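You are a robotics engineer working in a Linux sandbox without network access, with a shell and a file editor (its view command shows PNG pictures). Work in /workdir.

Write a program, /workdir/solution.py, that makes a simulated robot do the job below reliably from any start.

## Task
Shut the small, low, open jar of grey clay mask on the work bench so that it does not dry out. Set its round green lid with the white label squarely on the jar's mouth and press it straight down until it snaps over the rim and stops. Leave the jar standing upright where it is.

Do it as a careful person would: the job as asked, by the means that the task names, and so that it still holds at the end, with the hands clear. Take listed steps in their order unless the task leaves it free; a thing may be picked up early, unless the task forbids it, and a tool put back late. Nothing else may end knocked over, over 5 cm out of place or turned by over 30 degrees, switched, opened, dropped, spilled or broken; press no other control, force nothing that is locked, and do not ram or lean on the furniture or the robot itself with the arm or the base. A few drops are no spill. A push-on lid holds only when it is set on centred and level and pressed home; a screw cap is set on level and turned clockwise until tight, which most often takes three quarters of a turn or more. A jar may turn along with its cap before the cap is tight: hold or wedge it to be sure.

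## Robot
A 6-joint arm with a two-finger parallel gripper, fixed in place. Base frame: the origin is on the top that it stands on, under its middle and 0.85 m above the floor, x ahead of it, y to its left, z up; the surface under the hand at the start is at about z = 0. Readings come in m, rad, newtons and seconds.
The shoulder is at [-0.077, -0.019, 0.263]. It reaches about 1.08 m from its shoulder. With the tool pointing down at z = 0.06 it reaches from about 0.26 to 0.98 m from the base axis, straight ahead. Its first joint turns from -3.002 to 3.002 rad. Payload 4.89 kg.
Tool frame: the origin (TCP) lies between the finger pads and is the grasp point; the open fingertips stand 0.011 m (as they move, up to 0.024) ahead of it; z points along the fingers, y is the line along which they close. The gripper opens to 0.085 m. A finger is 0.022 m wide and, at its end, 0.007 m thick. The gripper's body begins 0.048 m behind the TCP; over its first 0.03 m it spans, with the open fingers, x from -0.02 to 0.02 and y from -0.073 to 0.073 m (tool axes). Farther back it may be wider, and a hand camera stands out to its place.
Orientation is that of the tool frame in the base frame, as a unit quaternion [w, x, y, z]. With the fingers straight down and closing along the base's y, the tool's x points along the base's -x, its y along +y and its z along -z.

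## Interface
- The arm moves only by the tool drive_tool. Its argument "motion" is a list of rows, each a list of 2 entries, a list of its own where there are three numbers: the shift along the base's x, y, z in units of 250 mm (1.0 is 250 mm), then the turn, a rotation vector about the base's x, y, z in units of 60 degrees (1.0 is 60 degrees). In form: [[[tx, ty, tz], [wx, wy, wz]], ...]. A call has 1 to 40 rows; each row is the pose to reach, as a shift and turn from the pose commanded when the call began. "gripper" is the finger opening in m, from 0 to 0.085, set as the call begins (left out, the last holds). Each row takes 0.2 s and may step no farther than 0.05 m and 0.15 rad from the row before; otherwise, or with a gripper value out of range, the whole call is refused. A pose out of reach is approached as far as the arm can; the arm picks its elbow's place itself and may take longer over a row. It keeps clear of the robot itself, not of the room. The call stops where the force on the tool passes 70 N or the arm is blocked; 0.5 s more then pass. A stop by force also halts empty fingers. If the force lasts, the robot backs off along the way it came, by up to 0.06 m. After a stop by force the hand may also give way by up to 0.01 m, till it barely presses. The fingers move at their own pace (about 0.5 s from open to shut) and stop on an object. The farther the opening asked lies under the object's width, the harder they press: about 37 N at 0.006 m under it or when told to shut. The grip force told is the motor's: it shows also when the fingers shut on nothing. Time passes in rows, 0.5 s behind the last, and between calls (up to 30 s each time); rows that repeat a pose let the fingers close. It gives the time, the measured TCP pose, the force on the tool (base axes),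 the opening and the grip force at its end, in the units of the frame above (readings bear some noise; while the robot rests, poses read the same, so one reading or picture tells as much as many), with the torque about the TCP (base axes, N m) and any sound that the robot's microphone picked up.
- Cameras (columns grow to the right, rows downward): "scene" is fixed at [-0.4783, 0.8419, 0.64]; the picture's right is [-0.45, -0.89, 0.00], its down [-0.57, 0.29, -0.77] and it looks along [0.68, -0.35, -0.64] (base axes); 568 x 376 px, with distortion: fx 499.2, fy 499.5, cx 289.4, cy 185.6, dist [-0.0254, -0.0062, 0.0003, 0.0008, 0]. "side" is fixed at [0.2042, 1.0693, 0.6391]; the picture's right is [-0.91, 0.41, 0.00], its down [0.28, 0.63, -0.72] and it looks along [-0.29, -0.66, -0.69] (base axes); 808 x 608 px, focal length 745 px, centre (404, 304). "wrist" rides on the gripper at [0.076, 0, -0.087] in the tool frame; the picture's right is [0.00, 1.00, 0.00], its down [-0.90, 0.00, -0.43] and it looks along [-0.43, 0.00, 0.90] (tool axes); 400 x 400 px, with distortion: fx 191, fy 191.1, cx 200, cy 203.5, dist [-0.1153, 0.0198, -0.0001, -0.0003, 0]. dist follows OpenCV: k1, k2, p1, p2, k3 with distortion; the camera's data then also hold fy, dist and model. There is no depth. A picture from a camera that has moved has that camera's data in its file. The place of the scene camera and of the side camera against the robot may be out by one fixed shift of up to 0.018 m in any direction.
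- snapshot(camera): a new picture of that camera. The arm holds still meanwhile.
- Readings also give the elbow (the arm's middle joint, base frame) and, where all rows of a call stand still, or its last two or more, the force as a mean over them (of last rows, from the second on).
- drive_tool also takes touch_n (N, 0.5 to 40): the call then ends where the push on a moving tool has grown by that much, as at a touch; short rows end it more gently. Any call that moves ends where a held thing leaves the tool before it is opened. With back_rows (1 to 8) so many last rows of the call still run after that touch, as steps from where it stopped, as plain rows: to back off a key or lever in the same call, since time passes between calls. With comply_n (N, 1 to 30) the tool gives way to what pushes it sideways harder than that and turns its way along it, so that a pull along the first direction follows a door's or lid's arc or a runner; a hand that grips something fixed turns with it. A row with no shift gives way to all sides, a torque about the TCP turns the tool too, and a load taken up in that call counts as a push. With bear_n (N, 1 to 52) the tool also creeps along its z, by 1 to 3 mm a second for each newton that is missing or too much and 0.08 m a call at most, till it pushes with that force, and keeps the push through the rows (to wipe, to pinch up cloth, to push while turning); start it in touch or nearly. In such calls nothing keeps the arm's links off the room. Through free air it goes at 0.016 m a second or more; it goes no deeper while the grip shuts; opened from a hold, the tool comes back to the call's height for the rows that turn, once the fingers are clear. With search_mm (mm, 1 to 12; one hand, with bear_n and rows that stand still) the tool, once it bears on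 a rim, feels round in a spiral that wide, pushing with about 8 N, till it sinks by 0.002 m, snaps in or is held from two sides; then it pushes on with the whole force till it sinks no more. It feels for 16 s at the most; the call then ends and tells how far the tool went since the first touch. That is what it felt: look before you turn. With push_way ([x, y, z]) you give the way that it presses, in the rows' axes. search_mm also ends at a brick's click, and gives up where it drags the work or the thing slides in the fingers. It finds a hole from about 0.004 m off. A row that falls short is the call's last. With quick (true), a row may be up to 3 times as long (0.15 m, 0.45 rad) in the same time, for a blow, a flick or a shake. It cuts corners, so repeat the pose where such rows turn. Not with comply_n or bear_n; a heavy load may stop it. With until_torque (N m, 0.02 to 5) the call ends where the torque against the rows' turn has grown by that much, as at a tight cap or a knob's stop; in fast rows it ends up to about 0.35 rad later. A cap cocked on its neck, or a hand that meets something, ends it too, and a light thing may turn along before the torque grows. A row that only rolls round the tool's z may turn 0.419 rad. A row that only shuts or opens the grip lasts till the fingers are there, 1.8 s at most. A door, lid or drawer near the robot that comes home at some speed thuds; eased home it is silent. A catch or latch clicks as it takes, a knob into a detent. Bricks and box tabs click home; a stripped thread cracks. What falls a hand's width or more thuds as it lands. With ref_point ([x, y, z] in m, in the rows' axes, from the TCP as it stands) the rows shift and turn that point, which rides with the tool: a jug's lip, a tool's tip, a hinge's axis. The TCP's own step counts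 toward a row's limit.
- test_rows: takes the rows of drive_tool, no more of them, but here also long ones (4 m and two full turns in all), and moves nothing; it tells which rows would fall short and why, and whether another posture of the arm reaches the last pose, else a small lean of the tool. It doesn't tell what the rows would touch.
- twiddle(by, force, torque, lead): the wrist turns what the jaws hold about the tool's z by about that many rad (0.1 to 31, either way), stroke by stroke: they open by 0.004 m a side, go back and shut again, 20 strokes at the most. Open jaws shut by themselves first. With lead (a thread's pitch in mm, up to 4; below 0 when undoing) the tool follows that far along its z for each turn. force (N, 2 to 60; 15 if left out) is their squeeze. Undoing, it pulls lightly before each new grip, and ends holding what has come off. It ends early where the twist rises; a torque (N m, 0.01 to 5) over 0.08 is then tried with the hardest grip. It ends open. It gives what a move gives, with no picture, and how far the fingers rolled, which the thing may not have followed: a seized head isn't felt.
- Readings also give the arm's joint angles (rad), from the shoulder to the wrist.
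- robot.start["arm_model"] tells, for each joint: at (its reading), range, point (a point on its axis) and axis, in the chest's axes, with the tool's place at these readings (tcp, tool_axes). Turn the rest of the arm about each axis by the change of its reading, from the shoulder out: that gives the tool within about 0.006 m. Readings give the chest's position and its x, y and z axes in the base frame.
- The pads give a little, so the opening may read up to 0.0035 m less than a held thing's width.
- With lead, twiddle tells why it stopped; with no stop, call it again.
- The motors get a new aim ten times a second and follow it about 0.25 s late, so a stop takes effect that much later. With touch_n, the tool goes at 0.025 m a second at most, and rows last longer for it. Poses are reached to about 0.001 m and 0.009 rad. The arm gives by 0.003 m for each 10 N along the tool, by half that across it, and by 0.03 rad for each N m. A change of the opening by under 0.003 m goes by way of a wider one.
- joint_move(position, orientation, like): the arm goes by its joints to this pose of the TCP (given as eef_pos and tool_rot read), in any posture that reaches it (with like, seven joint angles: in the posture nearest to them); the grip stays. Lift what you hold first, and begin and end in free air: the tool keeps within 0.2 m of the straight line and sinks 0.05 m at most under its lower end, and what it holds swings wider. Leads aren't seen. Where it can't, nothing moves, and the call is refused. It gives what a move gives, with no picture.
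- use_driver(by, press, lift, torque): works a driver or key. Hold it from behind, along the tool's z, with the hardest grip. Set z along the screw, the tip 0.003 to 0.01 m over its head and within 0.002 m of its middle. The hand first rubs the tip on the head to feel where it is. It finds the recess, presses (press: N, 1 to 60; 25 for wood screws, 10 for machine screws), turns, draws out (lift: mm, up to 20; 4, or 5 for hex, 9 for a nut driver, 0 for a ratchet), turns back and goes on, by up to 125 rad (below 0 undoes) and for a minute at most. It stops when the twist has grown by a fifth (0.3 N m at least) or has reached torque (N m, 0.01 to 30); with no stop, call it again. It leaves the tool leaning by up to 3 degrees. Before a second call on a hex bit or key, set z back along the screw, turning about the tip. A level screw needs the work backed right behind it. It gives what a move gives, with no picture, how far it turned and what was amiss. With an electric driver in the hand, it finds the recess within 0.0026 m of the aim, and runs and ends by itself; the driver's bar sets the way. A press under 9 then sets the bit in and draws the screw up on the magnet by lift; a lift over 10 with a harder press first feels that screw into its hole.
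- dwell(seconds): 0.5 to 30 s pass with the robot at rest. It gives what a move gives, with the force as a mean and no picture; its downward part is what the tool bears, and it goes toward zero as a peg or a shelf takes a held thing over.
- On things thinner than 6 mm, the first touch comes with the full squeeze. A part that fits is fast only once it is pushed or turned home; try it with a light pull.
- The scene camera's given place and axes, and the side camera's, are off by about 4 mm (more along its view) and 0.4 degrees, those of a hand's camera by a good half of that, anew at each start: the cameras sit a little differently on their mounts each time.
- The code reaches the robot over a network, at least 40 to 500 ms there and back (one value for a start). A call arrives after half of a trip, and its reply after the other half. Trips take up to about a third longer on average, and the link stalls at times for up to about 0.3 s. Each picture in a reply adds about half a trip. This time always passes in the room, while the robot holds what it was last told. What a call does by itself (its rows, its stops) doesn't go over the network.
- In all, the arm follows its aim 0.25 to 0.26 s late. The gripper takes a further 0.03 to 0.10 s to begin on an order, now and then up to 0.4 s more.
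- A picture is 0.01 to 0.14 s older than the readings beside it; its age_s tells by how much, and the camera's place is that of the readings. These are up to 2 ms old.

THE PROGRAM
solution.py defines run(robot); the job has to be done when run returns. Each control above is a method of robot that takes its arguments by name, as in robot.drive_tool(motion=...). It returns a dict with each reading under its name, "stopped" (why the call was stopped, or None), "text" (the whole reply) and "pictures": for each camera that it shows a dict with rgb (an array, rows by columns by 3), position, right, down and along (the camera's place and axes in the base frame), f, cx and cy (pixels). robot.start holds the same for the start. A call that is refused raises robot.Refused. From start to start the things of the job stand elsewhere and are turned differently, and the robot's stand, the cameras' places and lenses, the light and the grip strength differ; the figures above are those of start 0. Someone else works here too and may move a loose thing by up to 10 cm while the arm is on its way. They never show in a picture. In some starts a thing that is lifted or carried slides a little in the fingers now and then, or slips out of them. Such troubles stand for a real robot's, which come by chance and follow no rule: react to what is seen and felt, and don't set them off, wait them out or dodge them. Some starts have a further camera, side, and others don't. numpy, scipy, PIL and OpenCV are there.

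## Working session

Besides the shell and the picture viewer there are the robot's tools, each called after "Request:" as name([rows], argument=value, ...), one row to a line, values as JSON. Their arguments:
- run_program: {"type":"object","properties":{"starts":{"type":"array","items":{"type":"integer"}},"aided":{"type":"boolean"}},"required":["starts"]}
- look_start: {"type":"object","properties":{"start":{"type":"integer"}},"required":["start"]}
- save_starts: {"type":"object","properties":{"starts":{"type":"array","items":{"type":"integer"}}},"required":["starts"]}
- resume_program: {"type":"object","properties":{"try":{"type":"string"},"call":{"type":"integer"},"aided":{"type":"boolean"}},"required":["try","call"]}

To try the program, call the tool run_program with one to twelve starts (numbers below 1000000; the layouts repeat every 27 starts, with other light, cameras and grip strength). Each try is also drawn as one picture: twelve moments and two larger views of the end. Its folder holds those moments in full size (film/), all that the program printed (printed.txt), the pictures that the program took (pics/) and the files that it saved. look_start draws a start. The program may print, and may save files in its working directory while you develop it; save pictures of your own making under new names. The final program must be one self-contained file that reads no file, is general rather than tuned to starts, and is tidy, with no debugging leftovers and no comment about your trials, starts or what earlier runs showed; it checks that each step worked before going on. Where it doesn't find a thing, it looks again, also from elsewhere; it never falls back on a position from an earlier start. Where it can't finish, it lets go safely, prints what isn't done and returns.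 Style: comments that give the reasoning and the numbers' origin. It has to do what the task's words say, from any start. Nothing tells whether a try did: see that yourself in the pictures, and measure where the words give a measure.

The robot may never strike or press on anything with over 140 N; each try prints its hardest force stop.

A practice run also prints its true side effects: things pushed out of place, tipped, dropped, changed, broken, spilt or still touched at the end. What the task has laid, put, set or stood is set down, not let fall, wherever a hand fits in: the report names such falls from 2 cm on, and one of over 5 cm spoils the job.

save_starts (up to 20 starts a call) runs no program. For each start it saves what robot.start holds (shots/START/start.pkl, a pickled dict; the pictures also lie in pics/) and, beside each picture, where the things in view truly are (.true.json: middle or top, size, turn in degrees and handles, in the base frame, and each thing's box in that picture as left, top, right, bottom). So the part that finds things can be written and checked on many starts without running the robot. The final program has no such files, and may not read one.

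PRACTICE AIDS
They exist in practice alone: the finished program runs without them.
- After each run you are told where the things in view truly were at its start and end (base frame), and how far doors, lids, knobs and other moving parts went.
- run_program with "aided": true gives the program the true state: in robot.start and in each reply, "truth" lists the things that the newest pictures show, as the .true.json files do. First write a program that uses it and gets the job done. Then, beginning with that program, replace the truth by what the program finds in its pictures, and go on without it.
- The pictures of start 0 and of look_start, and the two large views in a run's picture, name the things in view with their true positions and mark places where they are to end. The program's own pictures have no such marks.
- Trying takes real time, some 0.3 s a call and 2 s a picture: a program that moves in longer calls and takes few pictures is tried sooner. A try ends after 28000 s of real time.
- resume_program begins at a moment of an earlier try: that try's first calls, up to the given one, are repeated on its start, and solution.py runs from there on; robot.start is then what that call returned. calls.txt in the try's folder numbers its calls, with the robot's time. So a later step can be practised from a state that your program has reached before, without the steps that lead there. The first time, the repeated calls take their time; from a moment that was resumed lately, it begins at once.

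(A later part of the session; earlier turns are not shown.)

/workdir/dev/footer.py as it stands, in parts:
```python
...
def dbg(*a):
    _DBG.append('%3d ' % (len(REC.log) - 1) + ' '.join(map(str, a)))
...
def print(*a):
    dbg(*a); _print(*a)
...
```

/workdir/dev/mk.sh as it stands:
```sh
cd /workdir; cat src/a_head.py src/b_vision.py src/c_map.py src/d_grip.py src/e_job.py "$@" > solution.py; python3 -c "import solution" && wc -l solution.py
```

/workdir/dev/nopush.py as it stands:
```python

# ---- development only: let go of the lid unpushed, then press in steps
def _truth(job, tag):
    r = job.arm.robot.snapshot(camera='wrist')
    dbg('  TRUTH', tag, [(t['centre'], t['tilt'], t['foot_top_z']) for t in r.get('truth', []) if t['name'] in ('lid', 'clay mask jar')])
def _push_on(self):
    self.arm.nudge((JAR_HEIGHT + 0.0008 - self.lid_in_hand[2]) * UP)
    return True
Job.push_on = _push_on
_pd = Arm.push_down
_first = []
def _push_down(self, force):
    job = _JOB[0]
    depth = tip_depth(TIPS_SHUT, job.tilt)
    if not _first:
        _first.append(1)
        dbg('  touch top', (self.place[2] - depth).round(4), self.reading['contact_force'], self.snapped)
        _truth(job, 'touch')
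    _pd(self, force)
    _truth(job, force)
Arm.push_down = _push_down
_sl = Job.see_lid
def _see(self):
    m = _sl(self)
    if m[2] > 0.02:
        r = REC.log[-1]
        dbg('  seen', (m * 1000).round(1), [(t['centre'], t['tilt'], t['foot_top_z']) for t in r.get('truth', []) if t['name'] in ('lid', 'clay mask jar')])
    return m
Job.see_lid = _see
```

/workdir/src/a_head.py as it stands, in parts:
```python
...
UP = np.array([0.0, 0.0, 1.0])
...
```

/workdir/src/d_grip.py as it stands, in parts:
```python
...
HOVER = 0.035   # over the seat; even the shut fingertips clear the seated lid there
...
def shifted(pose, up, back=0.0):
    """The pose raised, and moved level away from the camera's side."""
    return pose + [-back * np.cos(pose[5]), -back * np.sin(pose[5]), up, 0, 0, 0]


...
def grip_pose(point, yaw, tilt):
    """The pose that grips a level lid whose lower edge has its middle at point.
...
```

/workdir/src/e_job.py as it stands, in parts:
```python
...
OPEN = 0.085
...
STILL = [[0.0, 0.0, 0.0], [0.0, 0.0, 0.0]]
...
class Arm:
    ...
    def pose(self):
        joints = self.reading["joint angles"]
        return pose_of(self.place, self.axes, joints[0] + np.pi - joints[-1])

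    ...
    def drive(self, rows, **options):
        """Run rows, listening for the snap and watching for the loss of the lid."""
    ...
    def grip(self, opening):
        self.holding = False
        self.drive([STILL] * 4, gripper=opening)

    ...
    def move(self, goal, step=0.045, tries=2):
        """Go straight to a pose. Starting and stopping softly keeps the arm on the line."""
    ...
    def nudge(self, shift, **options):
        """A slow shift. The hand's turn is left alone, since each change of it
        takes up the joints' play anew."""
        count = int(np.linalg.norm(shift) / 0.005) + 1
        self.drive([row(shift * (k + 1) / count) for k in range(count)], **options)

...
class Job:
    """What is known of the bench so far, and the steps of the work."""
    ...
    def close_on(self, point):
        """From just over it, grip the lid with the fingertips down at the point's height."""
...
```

```bash
cd /workdir && for d in runs/031_*; do echo "== $d"; grep -vE 'leg|mount|rim r|held|bench' $d/dbg.txt | cut -c1-200 | head -40; done
```

```text
== runs/031_start5021
 34   tilt -10.0 [ 0.015  0.818  0.018 -0.004 -0.174  3.116]
 59   seen [156.7 588.1  44.9] [([0.158, 0.588, 0.025], 0, [0.0, 0.049]), ([0.158, 0.588, 0.049], 0, [0.045, 0.054])]
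 62   touch top 0.0537 [0.2, 0.1, 1.8] False
 63   TRUTH touch [([0.158, 0.588, 0.025], 0, [0.0, 0.049]), ([0.158, 0.588, 0.049], 0, [0.045, 0.054])]
 64    # 64 snap None
 65   TRUTH 28 [([0.158, 0.589, 0.024], 0, [0.0, 0.049]), ([0.158, 0.589, 0.048], 0, [0.043, 0.053])]
 65   top 0.0517 [0.6, -5.6, 28.4] True
 69   seen [156.4 588.6  44. ] [([0.157, 0.588, 0.025], 0, [0.0, 0.049]), ([0.157, 0.588, 0.048], 0, [0.044, 0.053])]
 69   lid [-0.6  0.4 44. ]
 70 The jar is shut.
== runs/031_start5026
 34   tilt 0.0 [0.018 0.865 0.016 0.    0.    3.411]
 47 Trouble: the lid has slipped out of the fingers.
 50   tilt 0.0 [0.019 0.774 0.016 0.    0.    3.265]
 74   seen [ -8.2 554.3  44.9] [([-0.009, 0.555, 0.025], 0, [0.0, 0.049]), ([-0.009, 0.555, 0.049], 0, [0.045, 0.054])]
 77    # 77 snap stopped in row 6: the force on the tool changed by as much as was asked; the commanded pose now lies on the row's line, as far along as the tool got
 77   touch top 0.054 [-0.5, 0.8, 0.3] True
 78   TRUTH touch [([-0.009, 0.555, 0.025], 0, [0.0, 0.049]), ([-0.009, 0.555, 0.049], 0, [0.045, 0.054])]
 80   TRUTH 28 [([-0.009, 0.556, 0.024], 0, [0.0, 0.049]), ([-0.009, 0.556, 0.049], 0, [0.044, 0.054])]
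 80   top 0.0532 [0.5, -4.0, 27.0] True
 82   TRUTH 45 [([-0.009, 0.557, 0.024], 0, [0.0, 0.049]), ([-0.009, 0.557, 0.049], 0, [0.044, 0.054])]
 82   top 0.0532 [-0.7, -8.9, 44.8] True
 86   seen [ -8.1 555.1  45. ] [([-0.009, 0.556, 0.025], 0, [0.0, 0.049]), ([-0.008, 0.556, 0.049], 0, [0.045, 0.054])]
 86   lid [ 0.8  0.7 45. ]
 86 Trouble: the lid is not home.
 89   seen [ -8.1 555.1  45. ] [([-0.009, 0.556, 0.025], 0, [0.0, 0.049]), ([-0.008, 0.556, 0.049], 0, [0.045, 0.054])]
 89   tilt 0.0 [-0.008  0.555  0.061  0.     0.     3.334]
 91   seen [ -8.5 554.7  46. ] [([-0.009, 0.556, 0.025], 0, [0.0, 0.049]), ([-0.008, 0.556, 0.049], 0, [0.045, 0.054])]
 93   seen [ -8.5 554.7  45.8] [([-0.009, 0.556, 0.025], 0, [0.0, 0.049]), ([-0.008, 0.556, 0.049], 0, [0.045, 0.054])]
 95   seen [ -8.  555.1  45. ] [([-0.009, 0.556, 0.025], 0, [0.0, 0.049]), ([-0.008, 0.556, 0.049], 0, [0.045, 0.054])]
 96   seen [ -8.  555.1  45. ] [([-0.009, 0.556, 0.025], 0, [0.0, 0.049]), ([-0.008, 0.556, 0.049], 0, [0.045, 0.054])]
101   TRUTH 28 [([-0.009, 0.557, 0.024], 0, [0.0, 0.049]), ([-0.008, 0.557, 0.049], 0, [0.044, 0.054])]
101   top 0.0537 [0.7, -6.4, 27.4] True
103   TRUTH 45 [([-0.009, 0.558, 0.024], 0, [0.0, 0.049]), ([-0.008, 0.558, 0.049], 0, [0.044, 0.054])]
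103   top 0.0532 [-0.1, -8.3, 44.5] True
107   seen [ -7.8 556.   45.3] [([-0.008, 0.556, 0.025], 0, [0.0, 0.049]), ([-0.008, 0.557, 0.049], 0, [0.045, 0.054])]
107   lid [ 1.1  1.6 45.3]
107 Trouble: the lid has snapped on, but it does not feel home.
110   seen [ -7.8 555.9  45.3] [([-0.008, 0.556, 0.025], 0, [0.0, 0.049]), ([-0.008, 0.557, 0.049], 0, [0.045, 0.054])]
110   tilt 0.0 [-0.008  0.556  0.061  0.     0.     3.334]
112   seen [ -8.5 555.3  46. ] [([-0.008, 0.556, 0.025], 0, [0.0, 0.049]), ([-0.008, 0.557, 0.049], 0, [0.045, 0.054])]
114   seen [ -8.4 555.4  45.8] [([-0.008, 0.556, 0.025], 0, [0.0, 0.049]), ([-0.008, 0.557, 0.049], 0, [0.045, 0.054])]
116   seen [ -7.3 556.1  44.8] [([-0.008, 0.556, 0.025], 0, [0.0, 0.049]), ([-0.008, 0.557, 0.049], 0, [0.045, 0.054])]
117   seen [ -7.4 556.   44.6] [([-0.008, 0.556, 0.025], 0, [0.0, 0.049]), ([-0.008, 0.557, 0.049], 0, [0.045, 0.054])]
122   TRUTH 28 [([-0.008, 0.556, 0.024], 0, [0.0, 0.049]), ([-0.008, 0.557, 0.049], 0, [0.044, 0.054])]
122   top 0.0536 [-0.6, -3.3, 25.9] True
124   TRUTH 45 [([-0.008, 0.557, 0.024], 0, [0.0, 0.049]), ([-0.008, 0.558, 0.049], 0, [0.044, 0.054])]
124   top 0.0531 [0.2, -8.6, 43.8] True
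128   seen [ -7.9 555.8  44.8] [([-0.009, 0.556, 0.025], 0, [0.0, 0.049]), ([-0.008, 0.556, 0.049], 0, [0.045, 0.054])]
128   lid [ 1.   1.5 44.8]
128 Trouble: the lid has snapped on, but it does not feel home.
== runs/031_start6003
 35   tilt -10.0 [ 0.018  0.769  0.018  0.022 -0.173  3.267]
 62   seen [370.9 641.2  45. ] [([0.371, 0.641, 0.025], 0, [0.0, 0.049]), ([0.371, 0.641, 0.049], 0, [0.045, 0.054])]
 65   touch top 0.0538 [-0.3, 0.2, 2.1] False
 66   TRUTH touch [([0.371, 0.641, 0.025], 0, [0.0, 0.049]), ([0.371, 0.641, 0.049], 0, [0.045, 0.054])]
 67    # 67 snap None
 68   TRUTH 28 [([0.372, 0.642, 0.024], 0, [0.0, 0.049]), ([0.372, 0.642, 0.048], 0, [0.043, 0.053])]
 68   top 0.0519 [-4.7, -3.6, 27.8] True
 72   seen [371.7 642.1  43.7] [([0.372, 0.642, 0.025], 0, [0.0, 0.049]), ([0.372, 0.642, 0.048], 0, [0.044, 0.053])]
 72   lid [ 0.8  1.1 43.7]
 73 The jar is shut.
== runs/031_start6030
 35   tilt -10.0 [ 0.017  0.766  0.018  0.022 -0.173  3.268]
 48 Trouble: the lid has slipped out of the fingers.
 51   tilt -20.0 [ 0.106  0.65   0.019 -0.197 -0.288  2.543]
 77   seen [370.5 641.5  44.8] [([0.371, 0.641, 0.025], 0, [0.0, 0.049]), ([0.371, 0.641, 0.049], 0, [0.045, 0.054])]
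 80    # 80 snap stopped in row 7: the force on the tool changed by as much as was asked; the commanded pose now lies on the row's line, as far along as the tool got
 80   touch top 0.0539 [-0.5, 0.8, 2.0] True
 81   TRUTH touch [([0.371, 0.641, 0.025], 0, [0.0, 0.049]), ([0.371, 0.641, 0.049], 0, [0.045, 0.054])]
 83   TRUTH 28 [([0.371, 0.642, 0.024], 0, [0.0, 0.049]), ([0.371, 0.642, 0.049], 0, [0.044, 0.054])]
 83   top 0.053 [-0.5, -6.0, 28.0] True
 85   TRUTH 45 [([0.372, 0.643, 0.024], 0, [0.0, 0.049]), ([0.372, 0.643, 0.049], 0, [0.044, 0.054])]
 85   top 0.053 [-2.4, -9.8, 44.0] True
 89   seen [370.4 641.5  44.4] [([0.371, 0.641, 0.025], 0, [0.0, 0.049]), ([0.371, 0.641, 0.049], 0, [0.045, 0.054])]
 89   lid [-0.4  0.5 44.4]
 89 Trouble: the lid is not home.
 92   seen [370.5 641.4  44.3] [([0.371, 0.641, 0.025], 0, [0.0, 0.049]), ([0.371, 0.641, 0.049], 0, [0.045, 0.054])]
 92   tilt -20.0 [ 0.371  0.641  0.063 -0.316 -0.149  2.012]
 94   seen [369.6 642.3  45.2] [([0.371, 0.641, 0.025], 0, [0.0, 0.049]), ([0.371, 0.641, 0.049], 0, [0.045, 0.054])]
 96   seen [369.9 641.7  44.9] [([0.371, 0.641, 0.025], 0, [0.0, 0.049]), ([0.371, 0.641, 0.049], 0, [0.045, 0.054])]
 98   seen [370.5 641.1  44.4] [([0.371, 0.641, 0.025], 0, [0.0, 0.049]), ([0.371, 0.641, 0.049], 0, [0.045, 0.054])]
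 99   seen [370.5 641.3  44.4] [([0.371, 0.641, 0.025], 0, [0.0, 0.049]), ([0.371, 0.641, 0.049], 0, [0.045, 0.054])]
104   TRUTH 28 [([0.372, 0.642, 0.024], 0, [0.0, 0.049]), ([0.372, 0.643, 0.049], 0, [0.044, 0.054])]
104   top 0.0533 [-3.7, -6.7, 29.4] True
106   TRUTH 45 [([0.372, 0.643, 0.024], 0, [0.0, 0.049]), ([0.372, 0.644, 0.049], 0, [0.044, 0.054])]
106   top 0.0531 [-3.7, -9.2, 46.0] True
110   seen [370.2 641.9  44.2] [([0.371, 0.641, 0.025], 0, [0.0, 0.049]), ([0.371, 0.642, 0.049], 0, [0.045, 0.054])]
110   lid [-0.6  0.9 44.2]
110 Trouble: the lid has snapped on, but it does not feel home.
113   seen [370.1 641.9  44.2] [([0.371, 0.641, 0.025], 0, [0.0, 0.049]), ([0.371, 0.642, 0.049], 0, [0.045, 0.054])]
113   tilt -20.0 [ 0.37   0.641  0.063 -0.316 -0.149  2.012]
115   seen [369.7 642.9  45. ] [([0.371, 0.641, 0.025], 0, [0.0, 0.049]), ([0.371, 0.642, 0.049], 0, [0.045, 0.054])]
117   seen [369.9 642.1  44.9] [([0.371, 0.641, 0.025], 0, [0.0, 0.049]), ([0.371, 0.642, 0.049], 0, [0.045, 0.054])]
119   seen [370.5 641.6  44.1] [([0.371, 0.641, 0.025], 0, [0.0, 0.049]), ([0.371, 0.642, 0.049], 0, [0.045, 0.054])]
120   seen [370.6 641.7  44.2] [([0.371, 0.641, 0.025], 0, [0.0, 0.049]), ([0.371, 0.642, 0.049], 0, [0.045, 0.054])]
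125   TRUTH 28 [([0.372, 0.643, 0.024], 0, [0.0, 0.049]), ([0.372, 0.643, 0.049], 0, [0.044, 0.054])]
125   top 0.0531 [-3.4, -6.6, 30.4] True
127   TRUTH 45 [([0.372, 0.644, 0.024], 0, [0.0, 0.049]), ([0.372, 0.644, 0.049], 0, [0.044, 0.054])]
127   top 0.0529 [-3.1, -7.2, 46.0] True
131   seen [371.  643.5  44.3] [([0.371, 0.643, 0.025], 0, [0.0, 0.049]), ([0.371, 0.643, 0.049], 0, [0.045, 0.054])]
131   lid [ 0.2  2.5 44.3]
131 Trouble: the lid has snapped on, but it does not feel home.
== runs/031_start6033
 35   tilt -10.0 [ 0.018  0.868  0.018  0.046 -0.168  3.41 ]
 48 Trouble: the lid has slipped out of the fingers.
 51   tilt -10.0 [ 0.027  0.853  0.018  0.045 -0.169  3.401]
 76   seen [159.  637.2  44.9] [([0.159, 0.637, 0.025], 0, [0.0, 0.049]), ([0.159, 0.637, 0.049], 0, [0.045, 0.054])]
 79   touch top 0.0537 [0.3, 0.6, 1.1] False
 80   TRUTH touch [([0.159, 0.637, 0.025], 0, [0.0, 0.049]), ([0.159, 0.637, 0.049], 0, [0.045, 0.054])]
 81    # 81 snap None
 82   TRUTH 28 [([0.159, 0.638, 0.024], 0, [0.0, 0.049]), ([0.159, 0.638, 0.048], 0, [0.043, 0.053])]
 82   top 0.0517 [-1.2, -4.9, 30.1] True
 86   seen [158.9 636.7  43.5] [([0.159, 0.637, 0.025], 0, [0.0, 0.049]), ([0.159, 0.637, 0.048], 0, [0.044, 0.053])]
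 86   lid [-0.  -0.  43.5]
 87 The jar is shut.
== runs/031_start7003
 34   tilt 0.0 [0.018 0.767 0.016 0.    0.    5.217]
 46 Trouble: the lid has slipped out of the fingers.
 49   tilt 0.0 [0.028 0.769 0.016 0.    0.    5.204]
 61 Trouble: the lid has slipped out of the fingers.
 64   tilt -10.0 [ 0.063  0.779  0.018  0.127 -0.12   3.958]
 95   seen [380.8 521.6  44.9] [([0.379, 0.522, 0.025], 0, [0.0, 0.049]), ([0.379, 0.522, 0.049], 0, [0.045, 0.054])]
 98    # 98 snap stopped in row 7: the force on the tool changed by as much as was asked; the commanded pose now lies on the row's line, as far along as the tool got
 98   touch top 0.0539 [0.0, 0.1, 0.0] True
 99   TRUTH touch [([0.379, 0.522, 0.025], 0, [0.0, 0.049]), ([0.38, 0.522, 0.049], 0, [0.045, 0.054])]
101   TRUTH 28 [([0.38, 0.522, 0.024], 0, [0.0, 0.049]), ([0.38, 0.522, 0.049], 0, [0.044, 0.054])]
101   top 0.0533 [-3.0, -2.6, 28.4] True
103   TRUTH 45 [([0.381, 0.523, 0.024], 0, [0.0, 0.049]), ([0.381, 0.523, 0.049], 0, [0.044, 0.054])]
103   top 0.053 [-5.9, -5.5, 45.6] True
107   seen [380.7 522.   44.9] [([0.379, 0.522, 0.025], 0, [0.0, 0.049]), ([0.38, 0.522, 0.049], 0, [0.045, 0.054])]
107   lid [ 0.9 -0.1 44.9]
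107 Trouble: the lid is not home.
110   seen [380.7 522.   44.9] [([0.379, 0.522, 0.025], 0, [0.0, 0.049]), ([0.38, 0.522, 0.049], 0, [0.045, 0.054])]
110   tilt 0.0 [0.381 0.522 0.061 0.    0.    5.361]
112   seen [380.9 521.6  45.6] [([0.379, 0.522, 0.025], 0, [0.0, 0.049]), ([0.38, 0.522, 0.049], 0, [0.045, 0.054])]
114   seen [381.3 521.6  46. ] [([0.379, 0.522, 0.025], 0, [0.0, 0.049]), ([0.38, 0.522, 0.049], 0, [0.045, 0.054])]
116   seen [380.4 522.2  44.5] [([0.379, 0.522, 0.025], 0, [0.0, 0.049]), ([0.38, 0.522, 0.049], 0, [0.045, 0.054])]
117   seen [380.5 522.   45. ] [([0.379, 0.522, 0.025], 0, [0.0, 0.049]), ([0.38, 0.522, 0.049], 0, [0.045, 0.054])]
122   TRUTH 28 [([0.38, 0.523, 0.024], 0, [0.0, 0.049]), ([0.38, 0.523, 0.049], 0, [0.044, 0.054])]
122   top 0.0533 [-4.1, -3.8, 27.9] True
124   TRUTH 45 [([0.38, 0.524, 0.024], 0, [0.0, 0.049]), ([0.381, 0.524, 0.049], 0, [0.044, 0.054])]
124   top 0.0531 [-4.3, -7.4, 43.2] True
128   seen [381.  522.6  44.9] [([0.38, 0.523, 0.025], 0, [0.0, 0.049]), ([0.38, 0.523, 0.049], 0, [0.045, 0.054])]
128   lid [ 1.2  0.5 44.9]
128 Trouble: the lid has snapped on, but it does not feel home.
131   seen [381.  522.6  44.9] [([0.38, 0.523, 0.025], 0, [0.0, 0.049]), ([0.38, 0.523, 0.049], 0, [0.045, 0.054])]
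131   tilt 0.0 [0.381 0.523 0.061 0.    0.    5.362]
133   seen [381.2 522.5  45.6] [([0.38, 0.523, 0.025], 0, [0.0, 0.049]), ([0.38, 0.523, 0.049], 0, [0.045, 0.054])]
135   seen [381.3 522.2  45.7] [([0.38, 0.523, 0.025], 0, [0.0, 0.049]), ([0.38, 0.523, 0.049], 0, [0.045, 0.054])]
137   seen [380.8 522.8  44.8] [([0.38, 0.523, 0.025], 0, [0.0, 0.049]), ([0.38, 0.523, 0.049], 0, [0.045, 0.054])]
138   seen [380.8 522.9  44.7] [([0.38, 0.523, 0.025], 0, [0.0, 0.049]), ([0.38, 0.523, 0.049], 0, [0.045, 0.054])]
143   TRUTH 28 [([0.381, 0.524, 0.024], 0, [0.0, 0.049]), ([0.381, 0.524, 0.049], 0, [0.044, 0.054])]
143   top 0.0535 [-1.9, -3.8, 27.5] True
145   TRUTH 45 [([0.381, 0.524, 0.024], 0, [0.0, 0.049]), ([0.382, 0.525, 0.049], 0, [0.044, 0.054])]
145   top 0.0531 [-5.3, -6.9, 43.3] True
149   seen [381.2 522.6  45. ] [([0.38, 0.523, 0.025], 0, [0.0, 0.049]), ([0.38, 0.523, 0.049], 0, [0.045, 0.054])]
```

```bash
cd /workdir; echo "snap at a touch:"; grep -l 'snap stopped' runs/*/dbg.txt; echo; for d in runs/031_start{5026,6033,6030,7003,5021,6003} runs/026_*; do echo "== $d"; grep -E 'bench|held|slipped|#' $d/dbg.txt | head -7 | cut -c1-160; done; python3 - <<'E'
import pickle,numpy as np
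for d in ['031_start5026','031_start6033','031_start6030','031_start7003','026_start6030','031_start6003']:
    L=pickle.load(open(f'runs/{d}/log.pkl','rb'))
    print(d)
    for k in range(43,50):
        e=L[k]
        if e.get('call')=='drive_tool':
            print('  ',k,e['time'],e['stack'][-3:],len(e['args']['motion']),e['eef_pos'],e['opening'],e['finger_force'],str(e['stopped'])[:70],e.get('heard'))
E
```

```text
snap at a touch:
runs/017_start1003/dbg.txt
runs/017_start1007/dbg.txt
runs/018_start1007/dbg.txt
runs/018_start16/dbg.txt
runs/022_start2008/dbg.txt
runs/022_start3010/dbg.txt
runs/031_start5026/dbg.txt
runs/031_start6030/dbg.txt
runs/031_start7003/dbg.txt

== runs/031_start5026
 45   bench 0.0002 lid z 0.0003 0.0713
 45   held [-1.1 -0.9 16.6] [-0.2  0.3]
 47    # 47 None stopped in row 16: the held thing left the tool; the commanded pose is now the measured one
 47 Trouble: the lid has slipped out of the fingers.
 61   bench 0.0000 lid z 0.0000 0.0712
 61   held [ 0.4 -0.5 16.1] [-0.3  0.3]
 65   held [ 0.3 -0.5 16.3] [-0.1 -0.1]
== runs/031_start6033
 46   bench 0.0003 lid z 0.0003 0.071
 46   held [ 0.7 -0.3 17.6] [-0.4 -0. ]
 48    # 48 None stopped in row 8: the held thing left the tool; the commanded pose is now the measured one
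 48 Trouble: the lid has slipped out of the fingers.
 62   bench 0.0002 lid z -0.0002 0.0709
 62   held [ 2.3  0.2 17.8] [-0.4 -0.1]
 65   held [ 2.5  0.1 17.6] [-0.2 -0.3]
== runs/031_start6030
 46   bench 0.0004 lid z -0.0006 0.0716
 46   held [ 2.7  0.1 18. ] [-0.4  0.3]
 48    # 48 thud stopped in row 14: the held thing left the tool; the commanded pose is now the measured one
 48 Trouble: the lid has slipped out of the fingers.
 62   bench -0.0000 lid z 0.0005 0.0713
 62   held [ 6.3  0.2 18.1] [0.1 0.1]
 69   held [ 6.6  0.1 17.9] [1.2 0.7]
== runs/031_start7003
 45   bench 0.0002 lid z -0.0002 0.0716
 45   held [ 0.1 -0.6 16. ] [ 0.  -0.3]
 46 Trouble: the lid has slipped out of the fingers.
 60   bench 0.0001 lid z -0.0002 0.071
 60   held [-1.8 -0.3 16. ] [ 0.1 -0.8]
 61 Trouble: the lid has slipped out of the fingers.
 75   bench -0.0000 lid z -0.0001 0.071
== runs/031_start5021
 45   bench 0.0003 lid z 0.0001 0.0719
 45   held [ 4.4  0.2 17.1] [0.4 0. ]
 48   held [ 3.9  0.3 17.2] [ 0.5 -0.2]
 51   held [ 4.5  0.2 17.1] [ 1.  -0.3]
 64    # 64 snap None
== runs/031_start6003
 46   bench 0.0002 lid z -0.0004 0.0709
 46   held [ 3.3 -0.2 17.5] [-0. -0.]
 53   held [ 3.1  0.1 17.2] [0.1 0.1]
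 56   held [ 3.  -0.4 17.4] [0.5 0.1]
 67    # 67 snap None
== runs/026_start6004
 45   bench 0.0001 lid z 0.0003 0.0722
 45   held [-0.2 -0.7 16. ] [ 0.2 -0.3]
 53   held [ 0.  -0.8 16. ] [-0.2 -0.3]
 56   held [-0.3 -0.7 16. ] [ 0.1 -0. ]
 59   held [-0.4 -0.6 16.1] [-0.  -0.5]
 63    # 63 snap None
== runs/026_start6030
 46   bench 0.0002 lid z -0.0002 0.0712
 46   held [ 2.5  0.3 17.6] [-0.5  0. ]
 54   held [ 2.4  0.4 18.7] [ 1.2 -3.3]
 57   held [ 2.5  0.6 18.9] [-0.3 -0.5]
 60    # 60 snap None
031_start5026
   43 70.9 ['close_on', 'nudge', 'drive'] 2 [0.0203, 0.8698, 0.0165] 0.0853 0.1 None None
   44 72.6 ['close_on', 'grip', 'drive'] 4 [0.0206, 0.8702, 0.0168] 0.0713 24.0 None None
   46 74.7 ['move', 'follow', 'drive'] 7 [0.021, 0.8702, 0.081] 0.0713 24.3 None None
   47 80.3 ['move', 'follow', 'drive'] 25 [0.0399, 0.6779, 0.0886] 0.0002 19.4 stopped in row 16: the held thing left the tool; the commanded pose is None
   48 82.2 ['let_go', 'grip', 'drive'] 4 [0.04, 0.678, 0.0886] 0.0852 0.0 None None
   49 83.2 ['move', 'follow', 'drive'] 2 [0.0393, 0.6783, 0.0952] 0.0852 0.0 None None
031_start6033
   43 73.2 ['feel_down', 'nudge', 'drive'] 7 [0.0184, 0.8697, 0.0128] 0.0849 0.4 stopped in row 7: the force on the tool changed by as much as was aske None
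   44 74.2 ['close_on', 'nudge', 'drive'] 2 [0.0191, 0.8687, 0.0159] 0.0849 0.0 None None
   45 75.7 ['close_on', 'grip', 'drive'] 4 [0.0188, 0.869, 0.0177] 0.071 25.8 None None
   47 77.8 ['move', 'follow', 'drive'] 7 [0.0195, 0.8688, 0.081] 0.071 25.6 None None
   48 81.4 ['move', 'follow', 'drive'] 19 [0.0531, 0.8145, 0.1029] 0.0 19.2 stopped in row 8: the held thing left the tool; the commanded pose is  None
   49 83.4 ['let_go', 'grip', 'drive'] 4 [0.0524, 0.8138, 0.1017] 0.0852 0.1 None None
031_start6030
   43 77.9 ['feel_down', 'nudge', 'drive'] 7 [0.0193, 0.7698, 0.0129] 0.0852 0.3 stopped in row 7: the force on the tool changed by as much as was aske None
   44 79.0 ['close_on', 'nudge', 'drive'] 2 [0.0194, 0.7699, 0.0172] 0.0852 0.0 None None
   45 80.7 ['close_on', 'grip', 'drive'] 4 [0.0194, 0.7704, 0.0185] 0.0716 30.7 None None
   47 83.0 ['move', 'follow', 'drive'] 7 [0.0192, 0.77, 0.0832] 0.0716 31.1 None None
   48 88.8 ['move', 'follow', 'drive'] 18 [0.1757, 0.6105, 0.2694] 0.0 24.9 stopped in row 14: the held thing left the tool; the commanded pose is thud
   49 90.8 ['let_go', 'grip', 'drive'] 4 [0.1753, 0.6108, 0.2692] 0.0852 0.1 None None
031_start7003
   43 73.2 ['close_on', 'nudge', 'drive'] 2 [0.021, 0.7699, 0.0159] 0.0851 0.1 None None
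   44 74.8 ['close_on', 'grip', 'drive'] 4 [0.0209, 0.7699, 0.0162] 0.0716 23.0 None None
   46 76.9 ['move', 'follow', 'drive'] 7 [0.0207, 0.7697, 0.0803] 0.061 0.0 None None
   47 78.9 ['let_go', 'grip', 'drive'] 4 [0.0206, 0.7696, 0.0802] 0.0854 0.0 None None
   48 80.1 ['move', 'follow', 'drive'] 3 [0.021, 0.7701, 0.0957] 0.0854 0.2 None None
026_start6030
   43 69.1 ['feel_down', 'nudge', 'drive'] 7 [0.0195, 0.7692, 0.0127] 0.0852 0.3 stopped in row 7: the force on the tool changed by as much as was aske None
   44 70.2 ['close_on', 'nudge', 'drive'] 2 [0.0196, 0.7692, 0.0175] 0.0852 0.0 None None
   45 71.9 ['close_on', 'grip', 'drive'] 4 [0.0196, 0.7693, 0.0179] 0.0712 30.6 None None
   47 74.2 ['move', 'follow', 'drive'] 7 [0.0196, 0.7697, 0.0824] 0.0712 30.3 None None
   48 78.1 ['move', 'follow', 'drive'] 8 [0.1167, 0.8377, 0.1331] 0.0712 31.0 None None
   49 80.3 ['move', 'follow', 'drive'] 8 [0.2166, 0.9106, 0.1529] 0.0712 30.5 None None
031_start6003
   43 77.7 ['feel_down', 'nudge', 'drive'] 7 [0.0204, 0.7702, 0.0127] 0.0851 0.3 stopped in row 7: the force on the tool changed by as much as was aske None
   44 78.8 ['close_on', 'nudge', 'drive'] 2 [0.0202, 0.7697, 0.0177] 0.0851 0.1 None None
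   45 80.4 ['close_on', 'grip', 'drive'] 4 [0.0205, 0.7709, 0.018] 0.0709 39.3 None None
   47 82.7 ['move', 'follow', 'drive'] 7 [0.0203, 0.7705, 0.0829] 0.0709 38.6 None None
   48 89.3 ['move', 'follow', 'drive'] 19 [0.1673, 0.6184, 0.271] 0.0709 38.6 None None
   49 91.4 ['move', 'follow', 'drive'] 7 [0.2638, 0.6238, 0.3088] 0.0709 38.5 None None
```

```bash
cd /workdir && cat dev/ed.py; cat src/c_map.py
```

```text
class Ed:
    def __init__(s,name): s.p=f'/workdir/src/{name}.py'; s.s=open(s.p).read()
    def rep(s,x,y):
        assert x in s.s, x
        s.s=s.s.replace(x,y); return s
    def between(s,x,y,new):
        a=s.s.index(x); b=s.s.index(y,a) if y else len(s.s)
        s.s=s.s[:a]+new+s.s[b:]; return s
    def save(s): open(s.p,'w').write(s.s)
# ---------------------------------------------------------------- the map

CLEAR_ROWS = 226    # of the hand camera's picture; the open fingers begin below
MARGIN = (30, 25)   # pixels by which that part grows when it is straightened
NEARNESS = np.linspace(1 / 1.1, 1 / 0.17, 110)  # 1/depth, in steps of about a pixel
MISMATCH = 0.12     # cap on the difference of log brightness, for hidden points


def straightened(view):
    """The picture's fine detail without distortion (NaN outside), and its matrix."""
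    matrix = view.matrix.copy()
    matrix[:2, 2] += MARGIN
    width = view.rgb.shape[1]
    x, y = cv2.initUndistortRectifyMap(view.matrix, view.dist, None, matrix,
                                       (width + 2 * MARGIN[0], CLEAR_ROWS + MARGIN[1]),
                                       cv2.CV_32FC1)
    log = np.log(np.maximum(cv2.remap(view.rgb, x, y, cv2.INTER_CUBIC), 0) + 20)
    # Shade and sheen move with the hand, so most of the broad tones are taken out.
    detail = cv2.GaussianBlur(log, (0, 0), 0.6) - 0.7 * cv2.GaussianBlur(log, (0, 0), 4)
    detail[(x < 2) | (x > width - 3) | (y < 4) | (y > CLEAR_ROWS)] = np.nan
    return detail, matrix


def sweep(view, detail, matrix, others):
    """1/depth of the pixels on edges that match the other pictures at one depth only."""
    costs = []
    for nearness in NEARNESS:
        total, count = 0.25 * MISMATCH, np.float32(0.5)
        for other, other_detail in others:
            shift = np.outer(other.axes @ (view.position - other.position), UP) * nearness
            warp = matrix @ (other.axes @ view.axes.T + shift) @ np.linalg.inv(matrix)
            seen = cv2.warpPerspective(other_detail, warp, detail.shape[1::-1],
                                       flags=cv2.INTER_LINEAR | cv2.WARP_INVERSE_MAP,
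                                       borderValue=(np.nan,) * 3)
            miss = cv2.transform(cv2.absdiff(seen, detail), np.full((1, 3), 1 / 3))
            miss = cv2.GaussianBlur(miss, (5, 5), 1.5)
            total = total + np.where(np.isfinite(miss), np.minimum(miss, MISMATCH), 0)
            count = count + np.isfinite(miss)
        costs.append(np.where(count > 2, total / count, MISMATCH))
    costs = np.array(costs)
    best = costs.argmin(0).clip(1, len(costs) - 2)
    before, least, after = (np.take_along_axis(costs, best[None] + k, 0)[0] for k in (-1, 0, 1))
    rival = np.where(abs(np.arange(len(costs))[:, None, None] - best) > 4, costs, MISMATCH).min(0)
    between = 0.5 * (before - after) / np.maximum(before + after - 2 * least, 1e-6)
    slope = np.hypot(*(cv2.Sobel(detail, cv2.CV_32F, *d) for d in ((1, 0), (0, 1)))).max(2) / 8
    sure = (least < 0.85 * rival) & (slope > 0.015) & (abs(between) <= 0.5)
    return np.where(sure, NEARNESS[best] + between * (NEARNESS[1] - NEARNESS[0]), np.nan)


def stereo(views):
    """Points on edges and print, each borne out by the depths of two more views."""
    details, matrices = zip(*map(straightened, views))
    matrix = matrices[0]
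    depths = []
    for view, detail in zip(views, details):
        order = np.argsort([np.linalg.norm(v.position - view.position) for v in views])
        depths.append(sweep(view, detail, matrix, [(views[k], details[k]) for k in order[1:5]]))
    cloud = []
    for view, nearness in zip(views, depths):
        y, x = np.nonzero(np.isfinite(nearness))
        local = np.c_[x, y, np.ones(len(x))] @ np.linalg.inv(matrix).T / nearness[y, x, None]
        points = view.position + local @ view.axes
        votes = 0
        for other, its_nearness in zip(views, depths):
            seen = (points - other.position) @ other.axes.T @ matrix.T
            there = ndimage.map_coordinates(its_nearness, (seen[:, 1::-1] / seen[:, 2:]).T,
                                            order=0, cval=np.nan)
            votes = votes + (abs(there - 1 / seen[:, 2]) < 0.06)
        cloud.append(points[votes >= 3])
    return np.concatenate(cloud)


# The arm, from robot.start["arm_model"].
BASE = np.array([0.06, 0.0, 0.263])     # on the first axis, at the shoulder's height
UPPER_ARM, FOREARM = 0.425, 0.392
FOREARM_SIDE, TOOL_SIDE = 0.007, 0.134  # to the left of the first axis
WRIST_LINK, TOOL_LINK = 0.100, 0.242
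LINK_RADIUS = 0.041

# Balls (x, y, z, radius in tool axes) that hold the lid and the open hand, sized from
# the robot's description and pictures: fingers, body, camera, and the box opposite it.
HELD_LID = [(x, y, 0.012, 0.015) for x in (-0.02, 0.02) for y in (-0.012, 0.012)]
GRIPPER = [(0, side * y, z, r) for side in (-1, 1) for y, z, r in (
    (0.047, 0.004, 0.012), (0.049, -0.016, 0.013), (0.055, -0.036, 0.018),
    (0.053, -0.062, 0.023), (0.055, -0.086, 0.018), (0.025, -0.07, 0.025))]
LOW_BALLS = len(HELD_LID + GRIPPER)
HAND = np.array(
    HELD_LID + GRIPPER
    + [(0, 0, -z, LINK_RADIUS) for z in np.linspace(0.10, 0.275, 8)]
    + [(0.078, 0, -0.10, 0.028), (0.05, 0, -0.12, 0.022)]
    + [(-0.04, 0, -0.11, 0.025), (-0.04, 0, -0.135, 0.025)])


def wrapped(angle):
    return (angle + np.pi) % (2 * np.pi) - np.pi


def tool_axes(poses):
    """Rotation matrices of poses: the tool points down, turned by yaw, then leant."""
    poses = np.asarray(poses)
    c, s, zero = np.cos(poses[..., 5]), np.sin(poses[..., 5]), np.zeros(poses.shape[:-1])
    down = np.stack([c, s, zero, s, -c, zero, zero, zero, zero - 1], -1)
    lean = Rotation.from_rotvec(np.stack([poses[..., 3], poses[..., 4], zero], -1))
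    return lean.as_matrix() @ down.reshape(*zero.shape, 3, 3)


def arm_balls(poses):
    """Middles and radii of balls round hand, wrist and forearm; and which poses
    the arm reaches in its starting posture."""
    axes = tool_axes(poses)
    hand = poses[:, None, :3] + HAND[:, :3] @ axes.transpose(0, 2, 1)
    third = poses[:, :3] - TOOL_LINK * axes[:, :, 2]    # the wrist's joints, from the tool back
    x, y, _ = (third - BASE).T
    span = np.maximum(np.hypot(x, y), 0.2)
    heading = np.arctan2(y, x) - np.arcsin(TOOL_SIDE / span)
    ahead = np.c_[np.cos(heading), np.sin(heading), 0 * heading]
    left = np.cross(UP, ahead)
    link = np.cross(axes[:, :, 2], left)
    link /= np.linalg.norm(link, axis=1, keepdims=True)
    second = third - WRIST_LINK * link
    first = second - (TOOL_SIDE - FOREARM_SIDE) * left
    out, high = ((first - BASE) * ahead).sum(1), first[:, 2] - BASE[2]
    far = np.hypot(out, high)
    rise = np.arctan2(high, out) + np.arccos(np.clip(
        (UPPER_ARM ** 2 + far ** 2 - FOREARM ** 2) / (2 * UPPER_ARM * far), -1, 1))
    elbow = BASE + FOREARM_SIDE * left + UPPER_ARM * (
        np.cos(rise)[:, None] * ahead + np.sin(rise)[:, None] * UP)
    # Each joint's housing juts out 0.03 beyond the next link.
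    links = [a[:, None] + (b - a)[:, None] * np.linspace(0, 1, n + 1)[1:, None] for a, b, n in (
        (third, second - 0.03 * link, 5), (second, first - 0.03 * left, 6), (first, elbow, 12))]
    balls = np.concatenate([hand, *links], 1)
    radii = np.r_[HAND[:, 3], np.full(balls.shape[1] - len(HAND), LINK_RADIUS)]
    # The last joint reads 0 where the link points away from the camera, and ends at 3.05.
    upright = heading + np.pi - poses[:, 5]
    last = np.pi - np.arctan2((link * axes[:, :, 1]).sum(1), (link * axes[:, :, 0]).sum(1))
    last = upright + wrapped(last - upright)
    # An upper arm that leans back by 0.28 meets the robot's body.
    reached = ((far < UPPER_ARM + FOREARM - 0.006) & (span > 0.28) & (rise < np.pi / 2 + 0.25)
               & (abs(last) < 2.9))
    return balls, radii, reached


def crowded(points, count, radius):
    """Those of the points that have so many within the radius."""
    return points[cKDTree(points).query(points, [count])[0][:, 0] <= radius]


class Room:
    """Distances to what stereo has seen."""

    VOXEL = 0.0075
    TALLEST = 0.36      # what is seen below this stands on the bench

    def __init__(self, points, eye, lids, jars):
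        """lids and jars list all places where these were seen, the present one last."""
        self.jar = jars[-1]
        self.lid_overhang = 0.0     # of a lid that is held askew, beyond its balls

        def beside(places, gap):
            return cKDTree(np.array(places)[:, :2]).query(points[:, :2])[0] > gap

        # Leave out the bench, the robot, the lid and the jar, with their depth noise.
        points = points[(points[:, 2] > 0.018) & beside([BASE], 0.25)
                        & (beside(lids, 0.055) | (points[:, 2] > 0.05))
                        & (beside(jars, 0.055) | (points[:, 2] > 0.11))]
        # A real edge gives dozens of points to the centimetre, a false match few.
        points = crowded(points, 15, 0.01)
        # What hangs higher, like a shelf, is large and shows only its front: fill in behind it.
        low = points[points[:, 2] <= self.TALLEST]
        high = crowded(points[points[:, 2] > self.TALLEST], 100, 0.08)
        behind = (high - eye) * [1, 1, 0]
        behind /= np.linalg.norm(behind, axis=1, keepdims=True)
        points = np.concatenate([low] + [high + behind * d for d in np.arange(0, 0.25, 0.01)])

        places = np.array([BASE[:2], lids[-1][:2], self.jar])
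        self.corner = np.append(places.min(0) - 0.4, 0.0)
        shape = ((np.append(places.max(0) + 0.4, 0.8) - self.corner) / self.VOXEL).astype(int)
        cells = np.round((points - self.corner) / self.VOXEL).astype(int)
        solid = np.zeros(shape, bool)
        solid[tuple(cells[((cells >= 0) & (cells < shape)).all(1)].T)] = True
        level = int(self.TALLEST / self.VOXEL)
        solid[..., level::-1] = np.logical_or.accumulate(solid[..., level::-1], axis=2)
        solid[..., level + 1:] = np.logical_or.accumulate(solid[..., level + 1:], axis=2)
        self.distances = ndimage.distance_transform_edt(~solid, self.VOXEL).astype(np.float32)

    def clearance(self, poses, mind_jar=True, laden=True):
        """The least gap between arm and room at each pose; -0.1 out of reach."""
        balls, radii, reached = arm_balls(np.atleast_2d(poses))
        radii[:len(HELD_LID)] += self.lid_overhang if laden else -np.inf
        cells = np.moveaxis((balls - self.corner) / self.VOXEL, -1, 0)
        gaps = ndimage.map_coordinates(self.distances, cells, order=1, mode="nearest")
        # The bench counts for all but the lid and the fingers with their body.
        gaps[:, LOW_BALLS:] = np.minimum(gaps, balls[..., 2])[:, LOW_BALLS:]
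        if mind_jar:
            beside = np.linalg.norm(balls[..., :2] - self.jar, axis=-1) - JAR_RADIUS
            gaps = np.minimum(gaps, np.hypot(np.maximum(beside, 0),
                                             np.maximum(balls[..., 2] - JAR_HEIGHT, 0)))
        return np.where(reached, (gaps - radii).min(1), -0.1)


# ---------------------------------------------------------------- ways

SWING = np.array([1, 1, 1, 0.25, 0.25, 0.09])   # how far wrist and camera go per unit of pose
ROOMY = 0.035       # a gap that needs no widening
TIGHT = 0.008       # the least gap: map and arm are each good to about 0.004
LOWEST = 0.08       # of the TCP on a way, so that the lid clears the jar wherever it is put
MOST_LEAN = 0.55


def legs_cost(room, starts, ends):
    """For straight legs: their cost and least gap. Short, low and roomy is cheap;
    low, because a lid that slips out should not fall far."""
    lengths = np.linalg.norm((ends - starts) * SWING, axis=1)
    counts = (lengths / 0.01).astype(int) + 1
    firsts = np.cumsum(counts) - counts
    leg = np.repeat(np.arange(len(counts)), counts)
    share = (np.arange(len(leg)) - firsts[leg] + 0.5) / counts[leg]
    poses = starts[leg] + (ends - starts)[leg] * share[:, None]
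    gaps = np.concatenate([room.clearance(part)
                           for part in np.array_split(poses, len(poses) // 20000 + 1)])
    rate = (1 + 4 * poses[:, 2] + 30 * np.maximum(1 - gaps / ROOMY, 0) ** 2
            + 1000 * (gaps < TIGHT))
    return np.add.reduceat(rate, firsts) * lengths / counts, np.minimum.reduceat(gaps, firsts)


def plan_way(room, start, goal):
    """Poses to pass from start to goal: straight if there is room, else the best
    way through a net of random poses, which is then pulled taut."""
    ends = np.array([start, goal])
    at_ends = room.clearance(ends).min()
    if legs_cost(room, ends[:1], ends[1:])[1][0] >= ROOMY:
        return [goal]
    low = np.r_[ends[:, :2].min(0) - 0.2, LOWEST, -MOST_LEAN, -MOST_LEAN, ends[:, 5].min() - 1.2]
    high = np.r_[ends[:, :2].max(0) + 0.2, 0.42, MOST_LEAN, MOST_LEAN, ends[:, 5].max() + 1.2]
    random = np.random.default_rng(0)
    for count in (2000, 6000):
        # Half lie anywhere, half round the two ends, where the room is narrowest.
        spread = random.normal(size=(count, 6)) * random.uniform(0.01, 0.07, (count, 1)) / SWING
        nodes = np.r_[random.uniform(low, high, (count, 6)),
                      np.clip(ends[random.integers(2, size=count)] + spread + [0, 0, 0.04, 0, 0, 0],
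                              low, high)]
        nodes = np.r_[ends, nodes[room.clearance(nodes) > TIGHT]]
        near = cKDTree(nodes * SWING).query(nodes * SWING, min(11, len(nodes)))[1]
        pairs = np.c_[np.repeat(near[:, 0], near.shape[1] - 1), near[:, 1:].ravel()]
        a, b = np.unique(np.sort(np.r_[pairs, [(0, 1)]]), axis=0).T
        net = coo_matrix((legs_cost(room, nodes[a], nodes[b])[0], (a, b)), (len(nodes),) * 2)
        towards = dijkstra(net, directed=False, indices=1, return_predecessors=True)[1]
        chain = [0]
        while chain[-1] != 1:
            chain.append(towards[chain[-1]])
        way = pull_taut(room, nodes[chain], low, high, random)
        if legs_cost(room, way[:-1], way[1:])[1].min() >= min(TIGHT, at_ends - 0.001):
            return list(way[1:])
    raise Unmapped("the map shows no clear way for the arm")


def pull_taut(room, way, low, high, random):
    """Drop or shift the way's corners one by one for as long as that pays."""
    way = list(way)
    for size in np.geomspace(0.04, 0.004, 12):
        for k in range(len(way) - 2, 0, -1):
            before, corner, after = way[k - 1:k + 2]
            pulls = random.uniform(0, 1, (60, 1)) ** 2 * ((before + after) / 2 - corner)
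            shifted = np.clip(corner + pulls + random.normal(size=(60, 6)) * size / SWING / 2,
                              low, high)
            tries = np.r_[[before, corner], shifted]
            costs = (legs_cost(room, np.tile(before, (len(tries), 1)), tries)[0]
                     + legs_cost(room, tries, np.tile(after, (len(tries), 1)))[0])
            if costs[0] < 1.01 * costs.min():
                del way[k]
            else:
                way[k] = tries[costs.argmin()]
    return np.array(way)
```

```bash
cd /workdir && for d in 017_start1003 017_start1007 018_start1007 018_start16 022_start2008 022_start3010; do echo "== $d"; grep -E 'touch|lever|push|top|#' runs/$d/dbg.txt | cut -c1-80|tail -6; done
cp -r src dev/src_v1
cat > dev/pull.py <<'E'

# ---- development only: after the first fingertip press, pull on the lid
_ph = Job.press_home
def _press(self):
    r = _ph(self)
    if self.arm.snapped:
        dbg('  home says', r)
        self.arm.move(shifted(grip_pose(self.lids[-1], self.arm.pose[5], self.tilt), 0.02), 0.02)
        self.close_on(self.lids[-1])
        self.arm.nudge(0.012 * UP)
        self.arm.drive([STILL] * 10)
        _truth(self, 'pulled')
        self.arm.nudge(-0.012 * UP)
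        self.arm.grip(OPEN)
        self.arm.move(shifted(self.arm.pose, HOVER), 0.02)
        return True
    return r
Job.press_home = _press
E
sh dev/mk.sh dev/footer.py dev/nopush.py dev/pull.py
```

```text
== 017_start1003
 47    # 47 None stopped in row 11: the held thing left the tool; the commanded 
 94    # 94 None stopped in row 6: the held thing left the tool; the commanded p
122    # 122 snap stopped in row 3: the force on the tool changed by as much as 
122   touch True [-0.2 -0.1 43.7]
123   push [-0.1  1.6 41.9] True
131   top 0.0517 [-0.3, -6.8, 26.9] True
== 017_start1007
158   touch True [ 0.2  0.3 47.9]
159   lever [ -1.9 -12.8] [ 0.3  1.4 46.9] [0.2, -0.2, 10.2]
170    # 170 snap stopped in row 3: the force on the tool changed by as much as 
170   touch True [-0.2 -1.3 43.8]
171   push [ 0.5 -0.8 43.5] True
179   top 0.0516 [-3.0, -6.1, 30.0] True
== 018_start1007
129   touch True [-0.4  0.2 48.4]
130   lever [15.9 19.9] [-0.2  1.4 47.7] [0.7, 0.5, 10.1]
140    # 140 snap stopped in row 3: the force on the tool changed by as much as 
140   touch True [-0.3  0.5 43.4]
141   push [-0.1  1.2 42.8] True
149   top 0.0518 [0.0, -7.2, 27.1] True
== 018_start16
112    # 112 snap stopped in row 3: the force on the tool changed by as much as 
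112   touch True [-0.6 -0.  43.8]
113   push [-0.3  0.9 42.9] True
121   top 0.0523 [1.0, -5.6, 28.1] True
== 022_start2008
 61    # 61 snap stopped in row 3: the force on the tool changed by as much as w
 61   touch True [-0.1 -0.8 43.8]
 62   push [ 0.8  0.1 40.1] True
 70   top 0.052 [-3.5, -3.1, 27.7] True
== 022_start3010
 57    # 57 snap stopped in row 3: the force on the tool changed by as much as w
 57   touch True [ 0.   0.2 44.1]
 58   push [ 0.7  1.2 43.2] True
 66   top 0.0519 [-0.8, -4.4, 26.3] True
1455 solution.py
```

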